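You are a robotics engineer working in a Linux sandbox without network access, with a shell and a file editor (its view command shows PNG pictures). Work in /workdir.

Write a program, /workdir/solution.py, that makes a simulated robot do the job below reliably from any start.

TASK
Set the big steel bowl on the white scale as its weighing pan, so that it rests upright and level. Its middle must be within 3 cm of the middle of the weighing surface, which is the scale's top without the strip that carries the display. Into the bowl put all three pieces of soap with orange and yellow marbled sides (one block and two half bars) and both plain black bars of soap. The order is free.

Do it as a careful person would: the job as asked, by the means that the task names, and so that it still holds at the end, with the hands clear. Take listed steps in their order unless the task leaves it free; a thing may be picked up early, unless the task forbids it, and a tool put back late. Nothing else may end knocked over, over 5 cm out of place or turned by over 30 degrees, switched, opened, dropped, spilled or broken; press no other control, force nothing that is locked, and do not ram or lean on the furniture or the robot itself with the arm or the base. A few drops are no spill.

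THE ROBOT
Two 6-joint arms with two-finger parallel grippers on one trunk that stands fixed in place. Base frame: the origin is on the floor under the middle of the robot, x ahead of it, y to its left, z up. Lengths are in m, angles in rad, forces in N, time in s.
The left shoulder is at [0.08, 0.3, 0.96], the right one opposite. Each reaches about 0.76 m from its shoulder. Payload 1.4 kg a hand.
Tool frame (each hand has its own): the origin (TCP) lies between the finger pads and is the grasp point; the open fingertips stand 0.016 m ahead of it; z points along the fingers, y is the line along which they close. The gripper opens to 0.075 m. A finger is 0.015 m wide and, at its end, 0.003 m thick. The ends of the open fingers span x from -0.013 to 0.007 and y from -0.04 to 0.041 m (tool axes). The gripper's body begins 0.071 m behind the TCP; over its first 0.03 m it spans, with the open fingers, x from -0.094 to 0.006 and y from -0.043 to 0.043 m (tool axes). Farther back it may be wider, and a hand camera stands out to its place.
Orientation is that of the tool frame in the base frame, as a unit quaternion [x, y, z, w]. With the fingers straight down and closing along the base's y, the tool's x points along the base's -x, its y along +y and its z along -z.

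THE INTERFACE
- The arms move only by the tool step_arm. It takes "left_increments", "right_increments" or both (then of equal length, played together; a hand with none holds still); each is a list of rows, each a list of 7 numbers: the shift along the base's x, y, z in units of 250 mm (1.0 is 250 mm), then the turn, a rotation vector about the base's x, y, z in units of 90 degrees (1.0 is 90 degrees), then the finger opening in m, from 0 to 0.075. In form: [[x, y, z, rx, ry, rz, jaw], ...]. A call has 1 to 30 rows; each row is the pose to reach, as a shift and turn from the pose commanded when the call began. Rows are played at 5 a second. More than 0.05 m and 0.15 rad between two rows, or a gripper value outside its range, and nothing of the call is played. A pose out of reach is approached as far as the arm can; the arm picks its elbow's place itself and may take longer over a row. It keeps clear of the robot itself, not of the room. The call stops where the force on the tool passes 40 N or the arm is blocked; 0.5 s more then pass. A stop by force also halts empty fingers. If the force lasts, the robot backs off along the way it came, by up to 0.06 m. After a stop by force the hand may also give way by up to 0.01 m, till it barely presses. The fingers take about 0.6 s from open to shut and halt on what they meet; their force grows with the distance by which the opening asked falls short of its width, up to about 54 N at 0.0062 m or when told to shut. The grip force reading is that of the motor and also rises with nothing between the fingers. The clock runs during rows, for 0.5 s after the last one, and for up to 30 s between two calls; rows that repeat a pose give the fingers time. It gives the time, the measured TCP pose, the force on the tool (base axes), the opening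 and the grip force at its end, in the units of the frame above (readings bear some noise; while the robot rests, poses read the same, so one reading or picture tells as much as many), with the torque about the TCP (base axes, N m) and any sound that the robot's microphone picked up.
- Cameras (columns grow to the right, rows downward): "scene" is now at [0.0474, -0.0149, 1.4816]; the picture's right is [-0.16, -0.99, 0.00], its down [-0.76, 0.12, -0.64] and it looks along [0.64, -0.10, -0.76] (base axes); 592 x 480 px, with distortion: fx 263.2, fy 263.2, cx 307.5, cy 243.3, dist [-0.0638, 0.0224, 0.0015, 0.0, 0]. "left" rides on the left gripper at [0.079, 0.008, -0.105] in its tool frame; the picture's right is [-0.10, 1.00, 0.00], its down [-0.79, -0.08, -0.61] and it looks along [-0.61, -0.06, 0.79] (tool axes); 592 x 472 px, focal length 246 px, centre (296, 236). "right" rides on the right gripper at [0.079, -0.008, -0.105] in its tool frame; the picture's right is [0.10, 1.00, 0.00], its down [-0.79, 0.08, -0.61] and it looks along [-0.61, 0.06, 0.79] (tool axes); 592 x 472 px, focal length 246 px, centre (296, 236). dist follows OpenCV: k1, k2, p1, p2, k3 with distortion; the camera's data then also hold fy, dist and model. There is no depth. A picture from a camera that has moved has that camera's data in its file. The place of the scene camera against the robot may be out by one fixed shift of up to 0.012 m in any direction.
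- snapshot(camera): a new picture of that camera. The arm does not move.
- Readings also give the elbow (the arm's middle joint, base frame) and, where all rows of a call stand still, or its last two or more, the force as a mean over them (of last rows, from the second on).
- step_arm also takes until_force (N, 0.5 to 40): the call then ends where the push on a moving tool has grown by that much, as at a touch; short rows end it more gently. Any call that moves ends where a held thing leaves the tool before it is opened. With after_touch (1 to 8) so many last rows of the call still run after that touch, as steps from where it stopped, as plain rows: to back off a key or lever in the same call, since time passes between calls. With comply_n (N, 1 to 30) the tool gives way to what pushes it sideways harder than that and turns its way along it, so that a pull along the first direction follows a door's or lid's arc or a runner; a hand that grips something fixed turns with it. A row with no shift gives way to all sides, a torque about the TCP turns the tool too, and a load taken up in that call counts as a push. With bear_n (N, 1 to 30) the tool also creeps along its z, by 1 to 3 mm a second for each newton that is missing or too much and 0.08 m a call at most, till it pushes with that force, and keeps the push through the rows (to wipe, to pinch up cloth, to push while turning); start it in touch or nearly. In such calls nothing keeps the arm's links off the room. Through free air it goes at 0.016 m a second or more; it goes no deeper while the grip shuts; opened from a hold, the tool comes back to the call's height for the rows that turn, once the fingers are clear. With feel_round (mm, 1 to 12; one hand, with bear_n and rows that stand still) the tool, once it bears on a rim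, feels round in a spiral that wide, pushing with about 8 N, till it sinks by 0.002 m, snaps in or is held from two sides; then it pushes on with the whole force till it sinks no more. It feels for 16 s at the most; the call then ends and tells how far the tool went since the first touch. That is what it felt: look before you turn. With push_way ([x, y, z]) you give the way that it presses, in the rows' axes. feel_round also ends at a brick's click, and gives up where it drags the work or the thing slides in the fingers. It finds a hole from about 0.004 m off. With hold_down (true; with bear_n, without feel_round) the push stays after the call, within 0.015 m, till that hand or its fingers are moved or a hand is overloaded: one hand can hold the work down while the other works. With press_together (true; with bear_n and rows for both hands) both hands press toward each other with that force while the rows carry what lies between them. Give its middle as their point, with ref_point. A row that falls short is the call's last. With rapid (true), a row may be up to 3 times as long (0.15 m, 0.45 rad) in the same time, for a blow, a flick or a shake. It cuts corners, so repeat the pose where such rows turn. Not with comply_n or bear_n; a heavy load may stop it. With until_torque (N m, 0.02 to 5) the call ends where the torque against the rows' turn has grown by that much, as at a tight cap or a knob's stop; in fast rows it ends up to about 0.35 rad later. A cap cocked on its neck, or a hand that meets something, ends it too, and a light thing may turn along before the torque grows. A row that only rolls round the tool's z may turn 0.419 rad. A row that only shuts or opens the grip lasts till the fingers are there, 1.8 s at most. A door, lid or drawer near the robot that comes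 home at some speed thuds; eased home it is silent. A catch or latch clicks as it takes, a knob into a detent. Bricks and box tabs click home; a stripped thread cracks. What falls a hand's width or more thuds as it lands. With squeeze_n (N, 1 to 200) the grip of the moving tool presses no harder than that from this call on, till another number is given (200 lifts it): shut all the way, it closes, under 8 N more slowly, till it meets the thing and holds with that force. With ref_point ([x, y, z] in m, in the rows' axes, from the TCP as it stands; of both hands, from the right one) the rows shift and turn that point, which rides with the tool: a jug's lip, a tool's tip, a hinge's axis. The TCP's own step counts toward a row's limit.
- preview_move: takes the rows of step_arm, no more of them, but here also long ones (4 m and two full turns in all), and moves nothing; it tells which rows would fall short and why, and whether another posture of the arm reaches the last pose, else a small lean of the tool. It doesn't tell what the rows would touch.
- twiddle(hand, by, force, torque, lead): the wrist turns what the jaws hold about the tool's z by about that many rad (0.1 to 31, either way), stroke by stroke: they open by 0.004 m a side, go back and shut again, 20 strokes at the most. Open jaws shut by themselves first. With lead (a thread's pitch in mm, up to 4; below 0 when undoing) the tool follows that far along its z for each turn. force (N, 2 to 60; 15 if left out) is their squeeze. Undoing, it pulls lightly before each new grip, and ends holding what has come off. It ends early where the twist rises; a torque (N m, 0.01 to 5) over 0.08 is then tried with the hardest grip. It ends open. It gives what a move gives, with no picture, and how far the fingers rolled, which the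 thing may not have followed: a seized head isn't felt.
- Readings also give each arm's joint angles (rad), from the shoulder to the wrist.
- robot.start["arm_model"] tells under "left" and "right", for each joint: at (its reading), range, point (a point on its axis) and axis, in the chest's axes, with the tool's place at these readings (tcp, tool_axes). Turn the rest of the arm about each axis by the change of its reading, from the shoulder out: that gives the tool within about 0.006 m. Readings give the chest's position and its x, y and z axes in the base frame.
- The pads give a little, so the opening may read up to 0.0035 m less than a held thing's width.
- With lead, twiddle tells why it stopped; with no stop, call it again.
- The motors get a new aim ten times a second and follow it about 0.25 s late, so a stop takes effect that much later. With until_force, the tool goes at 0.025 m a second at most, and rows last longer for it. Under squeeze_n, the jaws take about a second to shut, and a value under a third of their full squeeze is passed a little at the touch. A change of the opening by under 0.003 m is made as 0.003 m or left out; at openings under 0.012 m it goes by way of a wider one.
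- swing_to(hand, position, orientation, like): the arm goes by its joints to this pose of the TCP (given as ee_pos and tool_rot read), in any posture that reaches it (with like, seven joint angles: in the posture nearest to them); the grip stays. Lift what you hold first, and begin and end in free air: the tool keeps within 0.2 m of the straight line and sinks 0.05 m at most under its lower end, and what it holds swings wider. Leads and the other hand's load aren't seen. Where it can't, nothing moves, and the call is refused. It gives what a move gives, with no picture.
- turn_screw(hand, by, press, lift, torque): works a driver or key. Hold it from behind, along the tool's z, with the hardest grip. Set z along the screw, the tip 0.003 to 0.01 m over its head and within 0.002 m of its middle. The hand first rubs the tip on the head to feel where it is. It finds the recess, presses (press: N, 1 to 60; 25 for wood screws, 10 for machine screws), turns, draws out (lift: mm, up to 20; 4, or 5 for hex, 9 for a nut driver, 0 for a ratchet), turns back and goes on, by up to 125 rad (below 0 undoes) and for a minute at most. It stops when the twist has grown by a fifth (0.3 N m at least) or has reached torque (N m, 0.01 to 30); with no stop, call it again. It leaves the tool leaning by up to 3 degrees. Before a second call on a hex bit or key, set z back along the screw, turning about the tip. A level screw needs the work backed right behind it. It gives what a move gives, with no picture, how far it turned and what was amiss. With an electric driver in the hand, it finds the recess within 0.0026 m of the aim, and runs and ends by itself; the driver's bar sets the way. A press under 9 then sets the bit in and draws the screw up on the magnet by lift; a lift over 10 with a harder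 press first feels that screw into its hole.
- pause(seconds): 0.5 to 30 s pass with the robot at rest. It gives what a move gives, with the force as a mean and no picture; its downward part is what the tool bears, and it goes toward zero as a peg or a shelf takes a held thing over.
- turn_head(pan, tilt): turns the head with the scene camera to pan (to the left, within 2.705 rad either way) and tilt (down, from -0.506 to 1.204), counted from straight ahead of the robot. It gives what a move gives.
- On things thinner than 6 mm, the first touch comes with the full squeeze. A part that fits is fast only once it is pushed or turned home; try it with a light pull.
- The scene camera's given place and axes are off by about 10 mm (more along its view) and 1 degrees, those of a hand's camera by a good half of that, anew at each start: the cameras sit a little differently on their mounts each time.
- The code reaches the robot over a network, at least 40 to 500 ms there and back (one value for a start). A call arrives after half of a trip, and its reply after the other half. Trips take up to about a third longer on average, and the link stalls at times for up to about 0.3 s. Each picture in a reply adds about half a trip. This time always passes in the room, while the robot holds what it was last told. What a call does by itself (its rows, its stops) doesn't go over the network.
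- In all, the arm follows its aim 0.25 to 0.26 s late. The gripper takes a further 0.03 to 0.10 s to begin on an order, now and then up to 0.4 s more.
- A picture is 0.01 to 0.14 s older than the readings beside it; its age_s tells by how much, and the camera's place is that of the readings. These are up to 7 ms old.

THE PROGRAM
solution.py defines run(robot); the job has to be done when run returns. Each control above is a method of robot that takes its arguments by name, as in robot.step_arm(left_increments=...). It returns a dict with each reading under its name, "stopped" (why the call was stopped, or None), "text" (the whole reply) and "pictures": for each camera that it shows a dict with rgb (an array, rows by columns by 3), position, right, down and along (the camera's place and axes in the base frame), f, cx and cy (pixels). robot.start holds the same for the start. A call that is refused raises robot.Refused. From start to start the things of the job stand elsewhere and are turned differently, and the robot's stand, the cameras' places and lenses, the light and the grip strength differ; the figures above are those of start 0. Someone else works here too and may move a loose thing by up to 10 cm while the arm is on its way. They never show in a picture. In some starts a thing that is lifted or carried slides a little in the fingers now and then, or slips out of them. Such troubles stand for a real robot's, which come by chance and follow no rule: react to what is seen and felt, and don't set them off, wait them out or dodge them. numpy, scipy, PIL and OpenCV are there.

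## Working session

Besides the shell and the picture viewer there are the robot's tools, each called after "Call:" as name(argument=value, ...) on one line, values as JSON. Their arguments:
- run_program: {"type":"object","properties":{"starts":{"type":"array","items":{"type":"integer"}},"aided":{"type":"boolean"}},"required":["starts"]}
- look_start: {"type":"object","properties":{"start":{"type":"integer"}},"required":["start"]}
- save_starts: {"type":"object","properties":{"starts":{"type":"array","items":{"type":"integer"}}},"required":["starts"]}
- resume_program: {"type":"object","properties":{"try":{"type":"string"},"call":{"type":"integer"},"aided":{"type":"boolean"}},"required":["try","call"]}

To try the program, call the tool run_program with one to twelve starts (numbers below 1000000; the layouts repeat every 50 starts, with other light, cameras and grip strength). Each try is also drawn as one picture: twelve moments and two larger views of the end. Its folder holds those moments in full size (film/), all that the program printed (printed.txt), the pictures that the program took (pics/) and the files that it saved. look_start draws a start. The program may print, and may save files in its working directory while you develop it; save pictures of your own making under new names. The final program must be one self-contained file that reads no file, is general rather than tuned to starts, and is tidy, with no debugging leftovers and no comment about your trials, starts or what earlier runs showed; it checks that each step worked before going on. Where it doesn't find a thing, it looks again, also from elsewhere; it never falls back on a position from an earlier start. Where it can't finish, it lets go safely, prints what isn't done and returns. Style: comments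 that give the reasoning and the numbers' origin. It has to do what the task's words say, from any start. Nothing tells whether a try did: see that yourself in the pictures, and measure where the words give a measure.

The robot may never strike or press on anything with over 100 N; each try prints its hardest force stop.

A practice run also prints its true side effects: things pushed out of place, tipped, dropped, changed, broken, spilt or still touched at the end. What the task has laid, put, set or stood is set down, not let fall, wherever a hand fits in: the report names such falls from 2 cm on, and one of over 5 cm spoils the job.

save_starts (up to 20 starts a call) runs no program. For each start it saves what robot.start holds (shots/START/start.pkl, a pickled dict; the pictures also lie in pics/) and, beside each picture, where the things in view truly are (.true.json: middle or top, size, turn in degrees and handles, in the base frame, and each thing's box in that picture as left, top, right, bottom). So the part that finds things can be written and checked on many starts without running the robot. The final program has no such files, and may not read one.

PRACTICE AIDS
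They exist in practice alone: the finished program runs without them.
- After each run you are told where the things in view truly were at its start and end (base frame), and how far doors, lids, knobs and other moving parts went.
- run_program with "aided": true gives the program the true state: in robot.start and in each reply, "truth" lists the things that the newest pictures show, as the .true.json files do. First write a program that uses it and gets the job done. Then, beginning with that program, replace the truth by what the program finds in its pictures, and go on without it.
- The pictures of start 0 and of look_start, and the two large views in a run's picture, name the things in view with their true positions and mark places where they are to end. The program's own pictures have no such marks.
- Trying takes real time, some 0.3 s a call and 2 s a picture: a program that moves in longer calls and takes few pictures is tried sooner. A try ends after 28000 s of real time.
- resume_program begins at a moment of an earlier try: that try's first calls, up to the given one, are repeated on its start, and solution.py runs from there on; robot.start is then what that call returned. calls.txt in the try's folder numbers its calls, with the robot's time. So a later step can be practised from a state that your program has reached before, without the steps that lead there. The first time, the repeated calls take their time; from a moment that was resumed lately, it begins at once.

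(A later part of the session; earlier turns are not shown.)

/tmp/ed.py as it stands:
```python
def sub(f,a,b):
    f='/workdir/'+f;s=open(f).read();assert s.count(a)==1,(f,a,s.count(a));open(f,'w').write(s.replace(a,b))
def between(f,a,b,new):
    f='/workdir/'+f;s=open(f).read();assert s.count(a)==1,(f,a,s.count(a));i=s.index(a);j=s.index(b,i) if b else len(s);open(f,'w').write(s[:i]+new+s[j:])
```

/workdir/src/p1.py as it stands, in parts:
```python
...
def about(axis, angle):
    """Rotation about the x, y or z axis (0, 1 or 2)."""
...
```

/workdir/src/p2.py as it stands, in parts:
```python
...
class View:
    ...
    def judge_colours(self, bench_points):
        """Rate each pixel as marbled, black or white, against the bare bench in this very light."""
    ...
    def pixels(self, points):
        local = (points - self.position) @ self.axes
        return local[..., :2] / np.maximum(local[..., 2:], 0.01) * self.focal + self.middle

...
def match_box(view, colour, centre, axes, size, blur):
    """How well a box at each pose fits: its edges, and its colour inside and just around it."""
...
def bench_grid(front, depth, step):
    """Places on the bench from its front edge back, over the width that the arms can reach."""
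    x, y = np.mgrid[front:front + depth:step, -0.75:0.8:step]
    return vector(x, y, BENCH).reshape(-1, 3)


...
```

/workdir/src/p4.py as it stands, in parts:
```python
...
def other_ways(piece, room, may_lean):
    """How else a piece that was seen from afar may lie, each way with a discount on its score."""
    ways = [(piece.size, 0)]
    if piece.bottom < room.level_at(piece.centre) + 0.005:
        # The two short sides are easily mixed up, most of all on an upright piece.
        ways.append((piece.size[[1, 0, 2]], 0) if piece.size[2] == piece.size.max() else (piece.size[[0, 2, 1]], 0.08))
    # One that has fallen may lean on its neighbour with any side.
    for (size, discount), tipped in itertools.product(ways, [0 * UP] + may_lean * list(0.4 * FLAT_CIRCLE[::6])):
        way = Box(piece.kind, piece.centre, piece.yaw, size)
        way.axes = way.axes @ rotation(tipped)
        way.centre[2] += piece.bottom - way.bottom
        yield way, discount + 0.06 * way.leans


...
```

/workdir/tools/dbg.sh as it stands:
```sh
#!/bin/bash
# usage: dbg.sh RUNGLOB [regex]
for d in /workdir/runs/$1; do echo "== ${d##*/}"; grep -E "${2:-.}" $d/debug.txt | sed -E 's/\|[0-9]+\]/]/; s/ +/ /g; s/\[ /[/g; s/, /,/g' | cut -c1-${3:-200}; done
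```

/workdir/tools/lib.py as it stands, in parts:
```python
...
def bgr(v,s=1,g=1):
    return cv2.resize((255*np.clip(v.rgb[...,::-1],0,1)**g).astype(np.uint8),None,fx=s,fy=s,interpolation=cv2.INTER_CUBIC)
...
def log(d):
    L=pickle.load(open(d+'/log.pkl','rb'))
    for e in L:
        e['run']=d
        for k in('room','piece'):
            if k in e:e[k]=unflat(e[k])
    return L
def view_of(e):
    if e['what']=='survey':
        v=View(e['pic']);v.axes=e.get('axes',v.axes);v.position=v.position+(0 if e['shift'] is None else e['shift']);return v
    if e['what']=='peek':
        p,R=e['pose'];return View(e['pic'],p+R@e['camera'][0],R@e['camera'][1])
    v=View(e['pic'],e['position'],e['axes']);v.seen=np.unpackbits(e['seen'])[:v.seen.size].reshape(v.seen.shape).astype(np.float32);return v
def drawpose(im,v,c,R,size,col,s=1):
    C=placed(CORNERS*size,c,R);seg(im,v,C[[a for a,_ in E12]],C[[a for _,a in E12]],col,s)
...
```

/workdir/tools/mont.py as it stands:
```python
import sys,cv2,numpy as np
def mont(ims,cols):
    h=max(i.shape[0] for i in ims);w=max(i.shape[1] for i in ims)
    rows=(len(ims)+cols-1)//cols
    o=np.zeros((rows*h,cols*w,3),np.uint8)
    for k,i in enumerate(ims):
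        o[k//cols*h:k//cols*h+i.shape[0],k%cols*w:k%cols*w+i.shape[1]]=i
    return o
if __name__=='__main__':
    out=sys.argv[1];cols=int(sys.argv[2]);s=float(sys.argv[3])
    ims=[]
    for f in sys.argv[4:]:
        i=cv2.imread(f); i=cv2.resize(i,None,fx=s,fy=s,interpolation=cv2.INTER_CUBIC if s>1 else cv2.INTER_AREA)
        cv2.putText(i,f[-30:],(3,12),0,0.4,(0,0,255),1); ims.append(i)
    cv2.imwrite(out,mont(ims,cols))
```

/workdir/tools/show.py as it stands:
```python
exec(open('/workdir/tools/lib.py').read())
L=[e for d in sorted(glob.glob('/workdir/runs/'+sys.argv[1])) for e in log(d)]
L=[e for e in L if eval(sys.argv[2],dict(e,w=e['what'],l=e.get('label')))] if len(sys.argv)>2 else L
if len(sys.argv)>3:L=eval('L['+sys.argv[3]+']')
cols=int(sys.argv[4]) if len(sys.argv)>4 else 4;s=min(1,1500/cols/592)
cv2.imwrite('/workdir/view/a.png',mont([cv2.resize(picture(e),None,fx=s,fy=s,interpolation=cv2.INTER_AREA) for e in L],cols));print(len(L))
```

```bash
cd /workdir && tools/dbg.sh '019_start1[01]' 'DROP|lift|SETBACK|truth|SURVEY|GRIP' 215 | sed -E 's/steb\[[^]]*\]\([^)]*\) kit ?\[[^]]*\]\(90,None\)//' | awk '/^==/{n=0} n++<42'
```

```text
== 019_start10
[4] SURVEY pan [606 -128 878] yaw -0.6 front -114 pile 0 bowl [67 -368 -18] half[-66,290,879]71/37 half[-66,290,916]71/37 lack[-23,144,874]90/27 lack[-23,144,900]90/27 ed b[-66,458,904]160/88
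[4] truth  marh[546,160,916](-90,0) marh[545,159,879](-90,0) marb[545,328,904](-137,0) tarr[590,17,900](-90,0) tarr[586,11,873](-90,0)
[41] SURVEY pile 0 bowl [-11 9 0] half[-66,289,879]71/37 half[-66,289,916]71/37 lack[-23,144,874]91/27 lack[-23,144,900]91/27 ed b[-66,458,904]160/88
[41] truth  marh[546,160,916](-90,0) marh[545,159,879](-90,0) marb[545,328,904](-137,0) tarr[590,17,900](-90,0) tarr[586,11,873](-90,0)
[41] GRIP marbled block rel [-2 1 30] p[538 331 934] head -19 tilt 40 bank 0 w 35 back [-0.384 0.136 0.913] cost 0.080
[54] lift [9 9 61] from edge 57
[55] DROP at [-65 464 944]
[57] SETBACK the load slipped out of the fingers ['transfer','pick','move','_dropplay','play'] [[541,337,977],[253,-501,1105]]
[67] SURVEY pile 0 bowl [-11 10 0] half[-66,289,879]71/37 half[-66,289,916]71/37 lack[-23,144,874]91/27 lack[-23,144,900]91/27
[67] truth  marh[546,160,916](-90,0) marh[545,159,879](-90,0) marb[371,270,20](50,90) tarr[590,17,900](-90,0) tarr[586,11,873](-90,0)
[67] GRIP marbled half bar rel [-8 -24 5] p[532 137 921] head 68 tilt 42 bank -13 w 22 back [-0.331 -0.31 0.891] cost 0.107
[80] lift [-8 -18 59] from edge 39
[112] SURVEY pile 1 bowl [-11 9 0] lack[-22,144,874]93/27 lack[-22,144,900]93/27 half[-66,289,878]70/37 ed b[-19,455,904]122/88
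[112] GRIP marbled block rel [-1 2 30] p[585 329 934] head 115 tilt 15 bank -4 w 35 back [-0.138 0.087 0.987] cost 0.090
[115] SETBACK the marbled block is not where it was seen ['transfer','pick','sight_piece','accept'] [[584,338,1033],[253,-501,1105]]
[119] SURVEY pile 1 bowl [-11 9 0] lack[-22,144,874]92/27 lack[-22,144,900]92/27 half[-66,289,878]71/37 ed b[-19,456,904]122/88
[119] truth  marh[600,-112,900](158,1) marh[545,159,879](-90,0) marb[371,270,20](50,90) tarr[590,17,900](-90,0) tarr[586,11,873](-90,0)
[119] GRIP marbled block rel [-1 2 30] p[585 329 934] head 122 tilt 40 bank 0 w 35 back [-0.219 0.344 0.913] cost 0.092
[122] GRIP marbled block rel [-4 3 30] p[604 308 946] head -69 tilt 20 bank 19 w 35 back [-0.324 0.018 0.946] cost 0.085
[132] SETBACK other soap was taken for the marbled block ['transfer','pick','sight_piece'] [[595,311,978],[253,-501,1105]]
[142] SURVEY pile 1 bowl [-11 9 0] lack[-22,144,874]92/27 lack[-22,144,900]92/27 half[-66,289,878]70/37
[142] truth  marh[600,-112,900](158,1) marh[545,159,879](-90,0) marb[371,270,20](50,90) tarr[590,17,900](-90,0) tarr[586,11,873](-90,0)
[142] GRIP marbled half bar rel [-8 -24 5] p[531 137 883] head 67 tilt 40 bank -8 w 22 back [-0.266 -0.341 0.901] cost 0.095
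[147] SETBACK the marbled half bar is not where it was seen ['transfer','pick','sight_piece','accept'] [[516,116,937],[253,-501,1105]]
[157] SURVEY pile 1 bowl [-11 10 0] lack[-20,144,874]91/27 lack[-20,144,900]91/27 half[-78,355,878]72/37
[157] truth  marh[600,-112,900](158,1) marh[532,223,879](-91,0) marb[371,270,20](50,90) tarr[590,17,900](-90,0) tarr[586,11,873](-90,0)
[157] GRIP marbled half bar rel [-8 -24 4] p[520 203 883] head 72 tilt 40 bank -4 w 22 back [-0.184 -0.372 0.91 ] cost 0.087
[173] lift [24 -22 61] from edge 58
[209] SURVEY pile 2 bowl [-11 10 0] lack[-20,143,874]90/27 lack[-20,143,900]90/27
[209] GRIP black bar rel [0 25 6] p[585 40 907] head -77 tilt 52 bank -0 w 58 back [-0.118 0.517 0.848] cost 0.138
[225] lift [-7 31 57] from edge 87
[228] DROP at [-23 219 1008]
[230] SETBACK the load slipped out of the fingers ['transfer','lay','travel','_dropplay','play'] [[581,114,1022],[253,-501,1105]]
[240] SURVEY pile 2 bowl [-11 10 0] lack[-25,136,874]90/27 lack[-17,231,889]121/58 ed b[-10,461,878]31/35
[240] truth  marh[600,-112,900](158,1) marh[595,-117,937](160,0) marb[371,270,20](50,90) tarr[582,86,890](-56,19) tarr[586,11,873](-90,0)
[240] GRIP black bar rel [-13 21 15] p[576 124 904] head -58 tilt 40 bank 0 w 27 back [-0.336 0.541 0.771] cost 0.102
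[243] GRIP black bar rel [-8 5 28] p[565 107 929] head -46 tilt 32 bank 5 w 27 back [0.047 -0.185 0.982] cost 0.096
[262] SETBACK the fingers shut to 0 mm instead of 27 mm ['transfer','pick','take'] [[566,107,931],[253,-501,1105]]
[272] SURVEY pile 2 bowl [-10 9 0] lack[-23,140,874]91/27 lack[-17,231,889]118/58
[272] truth  marh[600,-112,900](158,1) marh[595,-117,937](160,0) marb[371,270,20](50,90) tarr[582,86,890](-56,19) tarr[586,11,873](-90,0)
[272] GRIP black bar rel [-12 22 15] p[577 125 904] head -62 tilt 40 bank 0 w 27 back [-0.193 0.359 0.913] cost 0.104
== 019_start11
[4] SURVEY pan [542 -82 878] yaw 0.1 front -114 pile 0 bowl [0 -263 -18] lack[-20,143,874]92/27 lack[-20,143,900]92/27 half[-65,290,879]73/37 half[-65,290,916]73/37 ed b[-62,397,904]33/88
[4] truth  marh[496,210,916](-90,0) marh[495,209,879](-90,0) marb[496,314,904](-82,0) tarr[540,67,900](-90,0) tarr[536,61,873](-90,0)
[83] SURVEY pile 0 bowl [12 8 0] lack[-20,148,874]92/27 lack[-20,148,900]92/27 half[-65,290,879]73/37 half[-65,290,916]73/37 ed b[-62,397,904]33/88
[83] truth  marh[496,210,916](-90,0) marh[495,209,879](-90,0) marb[496,314,904](-82,0) tarr[540,67,900](-90,0) tarr[536,61,873](-90,0)
[83] GRIP marbled block rel [-1 2 29] p[479 316 933] head 125 tilt 40 bank 0 w 42 back [-0.35 0.503 0.79 ] cost 0.066
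[95] lift [3 30 53] from edge 55
[98] DROP at [-29 188 1079]
[100] SETBACK the load slipped out of the fingers ['transfer','lay','travel','_dropplay','play'] [[496,121,1089],[251,-499,1106]]
[110] SURVEY pile 0 bowl [12 8 0] lack[-20,143,874]90/27 lack[-20,143,900]90/27 half[-63,286,878]69/37
[110] truth  marh[463,229,872](-112,91) marh[495,209,879](-90,0) marb[134,227,16](-116,90) tarr[541,67,900](-90,0) tarr[537,61,873](-90,0)
[110] GRIP marbled half bar rel [-9 -24 5] p[470 180 883] head 69 tilt 41 bank -8 w 22 back [-0.257 -0.345 0.903] cost 0.070
[128] SETBACK something is in the hand's way ['transfer','pick','approach'] [[474,180,898],[251,-499,1106]]
[138] SURVEY pile 0 bowl [12 8 0] lack[-20,143,874]90/27 lack[-20,143,900]90/27 half[-64,286,878]70/37
[138] truth  marh[468,236,872](-115,91) marh[495,209,879](-90,0) tarr[541,67,900](-90,0) tarr[537,61,873](-90,0)
[138] GRIP marbled half bar rel [-9 -24 5] p[470 179 883] head 69 tilt 40 bank -8 w 22 back [-0.25 -0.339 0.907] cost 0.068
[153] lift [1 -21 60] from edge 55
[191] SURVEY pile 1 bowl [16 9 0] lack[-21,149,874]89/27 lack[-21,149,900]89/27 half[-86,346,871]70/22
[191] GRIP marbled half bar rel [-8 -24 11] p[447 240 882] head 71 tilt 40 bank 0 w 37 back [-0.134 -0.386 0.913] cost 0.064
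[203] lift [24 -23 61] from edge 52
[205] DROP at [-59 258 1064]
[207] SETBACK the load slipped out of the fingers ['transfer','lay','travel','_dropplay','play'] [[470,154,1073],[251,-499,1106]]
[217] SURVEY pile 1 bowl [16 10 0] lack[-20,144,874]91/27 lack[-20,144,900]91/27 half[-68,236,871]71/22
[217] truth  marh[495,154,872](-103,90) marh[584,-68,893](115,90) tarr[542,64,900](-87,0) tarr[537,61,873](-90,0)
[217] GRIP marbled half bar rel [0 -1 14] p[473 153 885] head 70 tilt 33 bank -8 w 37 back [-0.248 -0.363 0.898] cost 0.134
[231] lift [-13 -23 60] from edge 35
[271] SURVEY pile 2 bowl [16 8 0] lack[-20,143,874]91/27 lack[-20,143,900]91/27
[271] GRIP black bar rel [-1 25 9] p[521 86 909] head -77 tilt 44 bank 0 w 58 back [-0.102 0.424 0.9 ] cost 0.097
[285] lift [-6 25 60] from edge 87
[288] DROP at [-29 85 1062]
[290] SETBACK the load slipped out of the fingers ['transfer','lay','travel','_dropplay','play'] [[502,18,1079],[251,-499,1106]]
[300] SURVEY pile 3 bowl [17 7 0] lack[-23,141,874]91/27
[300] truth steb[574,-72,940](9,0) marh[554,-79,914](154,97) marh[585,-70,893](116,90) tarr[548,-4,938](-64,55) tarr[537,61,873](-90,0)
[300] GRIP black bar rel [-1 25 12] p[519 84 885] head -78 tilt 43 bank 1 w 58 back [-0.141 0.627 0.766] cost 0.130
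[314] lift [-8 38 52] from edge 82
[356] SURVEY pile 4 bowl [17 6 0] 
[371] SETBACK no more of the soap is in sight ['transfer','next_piece','scout'] [[251,500,1105],[250,-500,1106]]
[379] SURVEY pile 4 bowl [17 6 0] 
[379] truth steb[574,-72,940](9,0) marh[557,-79,913](149,102) marh[585,-70,893](116,90) tarr[548,-4,938](-64,55) tarr[550,-111,929](-34,52)
[395] SETBACK no more of the soap is in sight ['transfer','next_piece','scout'] [[250,500,1105],[251,-498,1104]]
[403] SURVEY pile 4 bowl [17 6 0] 
[403] truth steb[574,-72,940](9,0) marh[557,-79,913](149,102) marh[585,-70,893](116,90) tarr[548,-4,938](-64,55) tarr[550,-111,929](-34,52)
```

```bash
cd /workdir && tools/dbg.sh '019_start8' 'DROP|SETBACK|truth|SURVEY|GRIP|miss|piece|LAY' 200 | sed -E 's/steb\[[^]]*\]\([^)]*\) kit ?\[[^]]*\]\(90,None\)//' | awk '/DROP|SETBACK/{f=1} f&&n++<42'
```

```text
[102] DROP at [-62 274 959]
[104] SETBACK the load slipped out of the fingers ['transfer','pick','move','_dropplay','play'] [[449,188,966],[250,-499,1104]]
[114] SURVEY pile 1 bowl [7 6 0] lack[-22,143,874]90/27 lack[-22,143,900]90/27 half[-68,288,878]73/37
[114] truth  marh[479,175,871](-91,90) marh[443,210,879](-88,0) marb[518,-70,901](-129,90) tarr[490,67,900](-90,0) tarr[486,61,873](-90,0)
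[114] GRIP marbled half bar rel [-7 -24 5] p[443 202 883] head 72 tilt 39 bank -5 w 22 back [-0.199 -0.366 0.909] cost 0.072
[117] piece 0.90[2 -5 1]-1 0.96[8 6 -8]2/4 0.93[8 7 -8]0/4 err [2 8 -2] [-5.2 -4.8 2.2]
[119] piece 0.98[1 5 -1]1 err [2 6 -2] [-5.2 -4.9 2.2]
[121] piece 0.95[1 1 1]0 err [2 6 -2] [-5.1 -5.2 2.1]
[127] move miss [-5 2 -13] lead [-17 12 -35] slack 33
[127] SETBACK something is in the hand's way ['transfer','pick','approach'] [[447,200,896],[250,-499,1104]]
[137] SURVEY pile 1 bowl [7 6 0] lack[-21,148,874]94/27 lack[-21,148,900]94/27 half[-67,289,878]74/37
[137] truth  marh[488,180,871](-89,90) marh[444,209,879](-87,0) marb[518,-70,901](-129,90) tarr[490,67,900](-90,0) tarr[486,61,873](-90,0)
[137] GRIP marbled half bar rel [-7 -25 4] p[444 203 883] head 73 tilt 39 bank -6 w 22 back [-0.209 -0.365 0.907] cost 0.074
[140] piece 0.92[3 -5 0]-1 0.97[5 -1 -5]0/4 0.95[5 -1 -18]-2/4 err [2 9 -1] [-5.3 -5. 2.1]
[142] piece 0.97[0 3 -1]0 err [2 8 -1] [-5.2 -5. 2.2]
[146] piece 0.94[0 -2 3]0 err [2 8 -3] [-5.2 -5.2 2.2]
[153] LAY p[-31 36 71] head -40 tilt 38 bank -0 mid [-11 20 68] back [-0.308 0.258 0.916] cost 0.068
[182] move miss [2 0 5] lead [3 2 10] slack 40
[186] SURVEY pile 2 bowl [7 5 0] lack[-22,144,874]94/27 lack[-22,144,900]94/27 half[-29,260,878]91/37
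[186] GRIP marbled half bar rel [0 25 5] p[488 224 883] head -80 tilt 40 bank -0 w 22 back [-0.069 0.406 0.911] cost 0.096
[190] piece 0.38[-1 9 -2]1 0.54[8 -20 -6]1 err [-1 22 3] [-2.5 -3.1 1.6]
[190] GRIP marbled half bar rel [-1 25 11] p[488 224 882] head -81 tilt 38 bank 1 w 37 back [-0.023 0.053 0.998] cost 0.110
[192] piece 0.62[2 1 -4]2 err [-3 17 5] [-2.8 -3.1 1.3]
[197] move miss [-3 3 -11] lead [-9 13 -33] slack 40
[198] piece 0.65[-3 -5 -5]-4 err [0 16 7] [-3. -3.4 0.2]
[203] move miss [-8 1 -36] lead [-30 18 -57] slack 44
[203] SETBACK something is in the hand's way ['transfer','pick','approach'] [[496,225,951],[250,-499,1104]]
[207] SURVEY pile 2 bowl [7 5 0] lack[-22,144,874]94/27 lack[-22,144,900]94/27 half[-22,273,871]96/22
[207] truth  marh[488,180,871](-88,90) marh[517,-61,936](160,0) marb[518,-70,901](-129,90) tarr[490,67,900](-90,0) tarr[486,61,873](-90,0)
[207] GRIP marbled half bar rel [-3 25 11] p[493 236 882] head -79 tilt 38 bank 0 w 37 back [-0.027 0.111 0.993] cost 0.105
[210] piece 0.55[-2 -25 -2]-5 0.79[-9 -4 2]-1/29 0.71[-9 -4 15]11/29 err [3 9 4] [-2.7 -3.3 0.4]
[210] GRIP marbled half bar rel [-3 20 16] p[484 227 913] head -81 tilt 12 bank 5 w 22 back [-0.073 -0.098 0.992] cost 0.082
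[212] piece 0.66[-3 1 5]-4/33 err [4 7 1] [-3.9 -3.2 0.9]
[214] piece 0.62[1 2 0]0/36 err [3 5 -1] [-3.9 -3. 0.9]
[217] piece 0.53[3 1 2]-1/37 err [0 5 -4] [-3.7 -3. 1.2]
[222] move miss [-34 11 1] lead [7 3 1] slack -14
[222] SETBACK something is in the hand's way ['transfer','pick','approach'] [[523,206,947],[250,-499,1104]]
[226] SURVEY pile 2 bowl [7 5 0] lack[-22,144,874]94/27 lack[-22,144,900]94/27 half[-22,260,871]94/22
[226] truth  marh[488,180,871](-88,90) marh[517,-61,936](160,0) marb[518,-70,901](-129,90) tarr[490,67,900](-90,0) tarr[486,61,873](-90,0)
[226] GRIP marbled half bar rel [-2 25 11] p[494 224 882] head -78 tilt 39 bank 1 w 37 back [-0.029 0.098 0.995] cost 0.109
[230] piece 0.59[-5 -13 -4]-2 0.77[-11 11 4]1/31 0.70[-11 12 18]10/31 err [1 8 3] [-3.1 -2.6 0.1]
[230] GRIP marbled half bar rel [-3 19 17] p[482 229 916] head -82 tilt 10 bank 5 w 22 back [-0.085 -0.136 0.987] cost 0.083
```

```bash
cd /workdir && python tools/show.py '019_start8' "call in (114,121,186,192,207,210)" : 3 && cp view/a.png /tmp/a1.png && python tools/show.py '019_start10' "call in (240,243,250,252,254)" :3 3 && python -c "
import cv2,numpy as np
cv2.imwrite('view/a.png',np.vstack([cv2.imread('/tmp/a1.png'),cv2.imread('view/a.png')]))"
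```

```text
6
2
```

View /workdir/view/a.png

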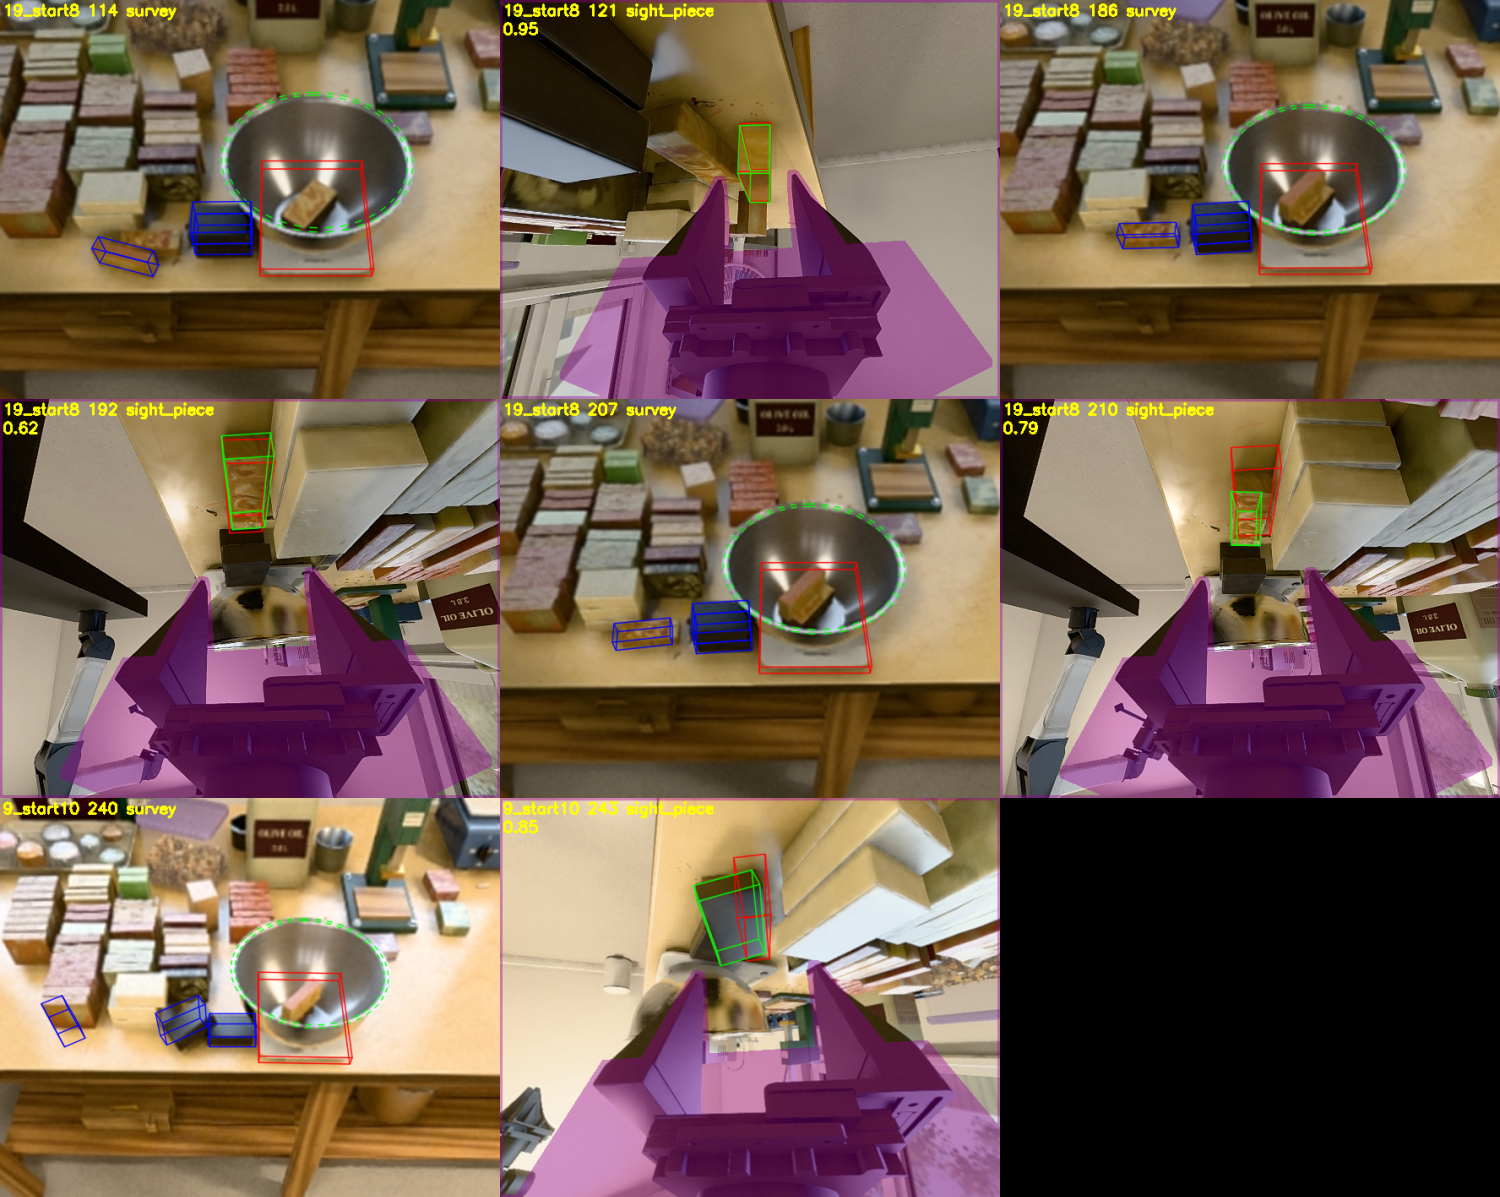

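```bash
cd /workdir && for d in runs/01[3-9]_*; do grep -H -B3 "held thing left" $d/debug.txt 2>/dev/null | grep -E "held thing|DROP" | cut -c1-110; done; echo; tools/dbg.sh '019_start34' 'DROP|SETBACK|truth|SURVEY|GRIP|piece' 180 | sed -E 's/steb\[[^]]*\]\([^)]*\) kit ?\[[^]]*\]\(90,None\)//; s/tarr.*//; s/lack\[[^ ]* //g' | awk '/DROP|SETBACK/{f=1} f&&n++<22'
```

```text
runs/017_start1/debug.txt:[207|398]    !! stopped in row 7 (left hand): the held thing left the tool; the comm
runs/017_start17/debug.txt:[333|550]    !! stopped in row 7 (left hand): the held thing left the tool; the com
runs/018_start34/debug.txt:[176|296]    !! stopped in row 7 (left hand): the held thing left the tool; the com
runs/018_start34/debug.txt:[209|380]    !! stopped in row 1 (left hand): the held thing left the tool; the com
runs/018_start34/debug.txt:[335|633]    !! stopped in row 7 (left hand): the held thing left the tool; the com

[73] DROP at [-53 322 1100]
[75] SETBACK the load slipped out of the fingers ['transfer','lay','travel','_dropplay','play'] [[530,200,1119],[253,-501,1106]]
[85] SURVEY pile 0 bowl [-14 4 0] half[-68,284,879]68/37 half[-68,284,916]68/37
[85] truth  marh[540,153,916](-93,0) marh[545,159,879](-90,0) marb[546,252,897](157,65) 
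[85] GRIP marbled half bar rel [-9 -24 5] p[519 130 921] head 65 tilt 42 bank -13 w 22 back [-0.347 -0.294 0.891] cost 0.099
[88] piece 0.75[6 0 -1]-1 0.77[-2 -11 -8]-4/6 0.75[-7 -19 6]-1/4 err [-13 2 1] [0.3 0.4 -1.1]
[91] piece 0.70[3 6 -1]1 err [-13 0 1] [0.4 0.3 -1. ]
[93] piece 0.67[4 8 -2]0 err [-14 -3 1] [0.6 0.3 -0.9]
[133] SURVEY pile 1 bowl [-15 4 0] half[-65,290,878]71/37 ed b[-44,388,878]115/35
[133] GRIP marbled block rel [-11 23 4] p[543 281 881] head -65 tilt 40 bank 0 w 42 back [-0.179 0.382 0.906] cost 0.100
[136] piece 0.38[-2 -3 3]2 0.37[-14 -6 4]-11 err [-9 0 0] [0.7 -1.9 -1.1]
[136] SETBACK the marbled block is not where it was seen ['transfer','pick','sight_piece','accept'] [[530,308,970],[253,-501,1106]]
[146] SURVEY pile 1 bowl [-15 4 0] half[-64,291,878]70/37
[146] truth  marh[605,-117,900](164,1) marh[545,159,879](-90,0) marb[546,252,897](157,65) 
[146] GRIP marbled half bar rel [-9 -24 5] p[524 137 883] head 67 tilt 41 bank -9 w 22 back [-0.287 -0.314 0.905] cost 0.096
[149] piece 0.93[4 -1 -1]1 0.90[4 0 -4]2 0.90[4 -1 -4]3 err [-14 1 0] [0.4 0.2 -0.9]
[151] piece 0.82[1 2 -1]0 err [-14 1 0] [0.5 0.3 -0.7]
[156] piece 0.71[2 6 0]1 err [-14 -1 -1] [0.6 0.3 -0.8]
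[192] SURVEY pile 2 bowl [-14 4 0] ed b[-91,368,878]90/35
[192] GRIP marbled block rel [0 25 5] p[506 263 882] head -86 tilt 40 bank 2 w 42 back [-0.065 0.403 0.913] cost 0.100
[195] piece 0.46[25 19 0]-6 0.47[24 21 0]-5 err [-11 0 -1] [0.3 -2.1 -0.8]
[195] SETBACK the marbled block is not where it was seen ['transfer','pick','sight_piece','accept'] [[500,291,970],[253,-501,1106]]
```

```bash
cd /workdir && cat >> tools/lib.py <<'E'
def crop(im,v,c,s,r=110):
    p=(v.pixels(np.array(c))*s).astype(int)+r*s;im=cv2.copyMakeBorder(im,r*s,r*s,r*s,r*s,0);p=np.clip(p,r*s,np.array(im.shape[1::-1])-r*s);return im[p[1]-r*s:p[1]+r*s,p[0]-r*s:p[0]+r*s]
E
cat > /tmp/a3.py <<'E'
exec(open('/workdir/tools/lib.py').read())
L=log('/workdir/runs/019_start8');out=[[],[]]
for e in L:
    if e['what']=='sight_piece' and e['call'] in (190,192,210,230):
        v=view_of(e);r=e['room'];v.judge_colours(bench_grid(r.front+.02,.06,.02))
        c=r.pan*[1,1,0]+[-.024,.260,.871]+[0,(e['pose'][0]-e['reading'][0])[1]-.008,0]*np.array([0,1,0]);R=about(2,np.radians(-88-18+18));sz=np.array([.089,.037,.022])
        im=bgr(v,3,.7);drawpose(im,v,c,R,sz,(0,255,0),3);out[0].append(crop(im,v,c,3,62))
        m=cv2.resize((255*np.dstack([v.edges[0].max(0)*.8,v.colours['crust']*.5,v.colours['marbled']])).clip(0,255).astype(np.uint8),None,fx=3,fy=3);out[1].append(crop(m,v,c,3,62))
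        print(np.ravel(match_box(v,'marbled',c[None],R[None],sz,0)))
print([o for o in L[0]['truth'] if 'half' in o['name']][0])
print([o for o in [e for e in L if e['call']==207][0]['truth'] if 'half' in o['name']][0])
cv2.imwrite('view/a.png',np.vstack([np.hstack(o) for o in out]))
E
python /tmp/a3.py
```

```text
[0.248 0.748 0.539]
[0.048 0.714 0.467]
[0.24  0.756 0.55 ]
[0.081 0.719 0.5  ]
{'name': 'marbled soap half bar', 'centre': [0.446, 0.21, 0.916], 'size': [0.093, 0.052, 0.038], 'yaw': -90.0, 'tilt': 0, 'foot_top_z': [0.897, 0.935]}
{'name': 'marbled soap half bar', 'centre': [0.488, 0.18, 0.871], 'size': [0.093, 0.052, 0.038], 'yaw': -88.0, 'tilt': 90, 'foot_top_z': [0.831, 0.912]}
```

View /workdir/view/a.png

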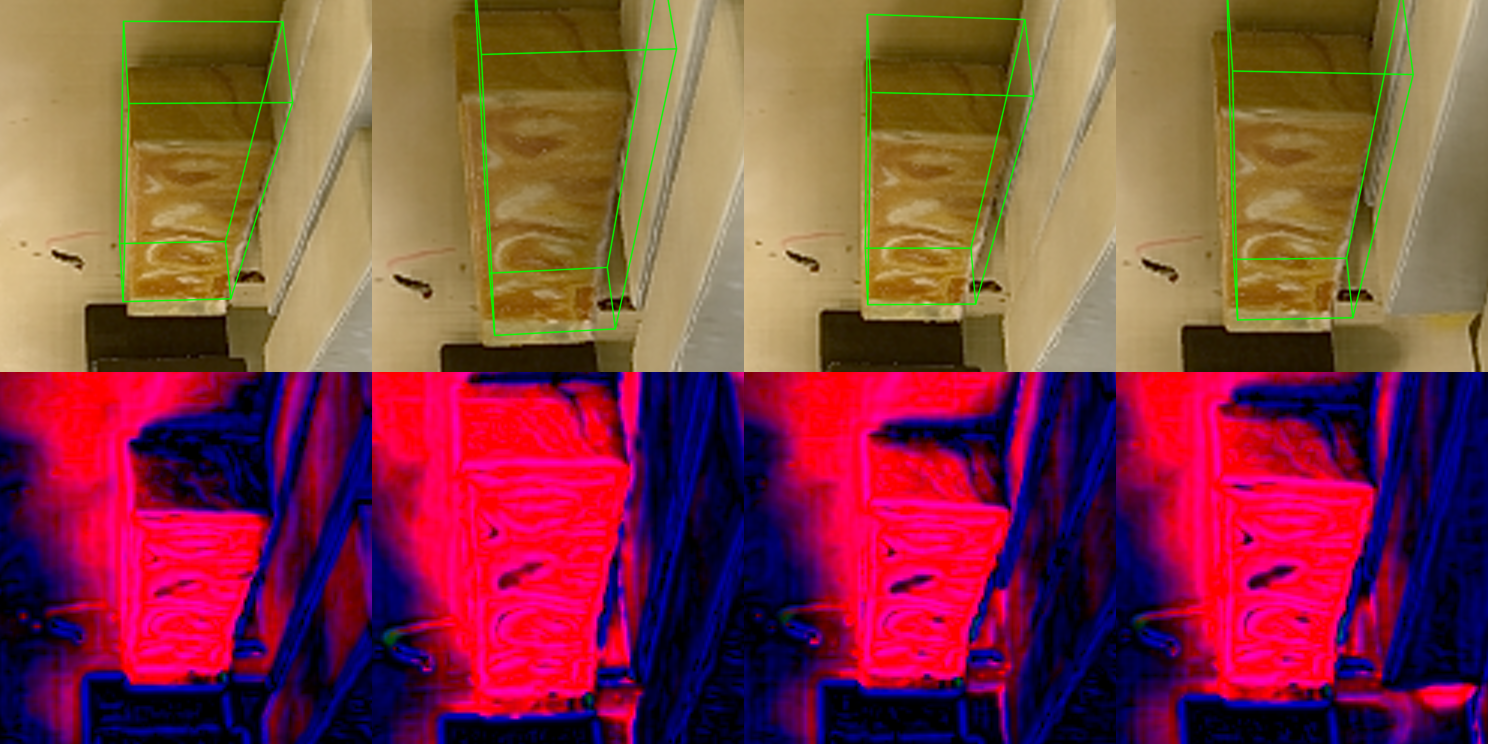

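```bash
cd /workdir && sed -i 's/^DROP = .*/DROP = 0/' dev/harness.py && cat > /tmp/e2.py <<'E'
exec(open('/tmp/ed.py').read())
sub('src/p4.py',"(piece.size[[0, 2, 1]], 0.08))","(piece.size[[0, 2, 1]], 0.04))")
E
python /tmp/e2.py && ./mk.sh
```

```text
1611 solution.py
```

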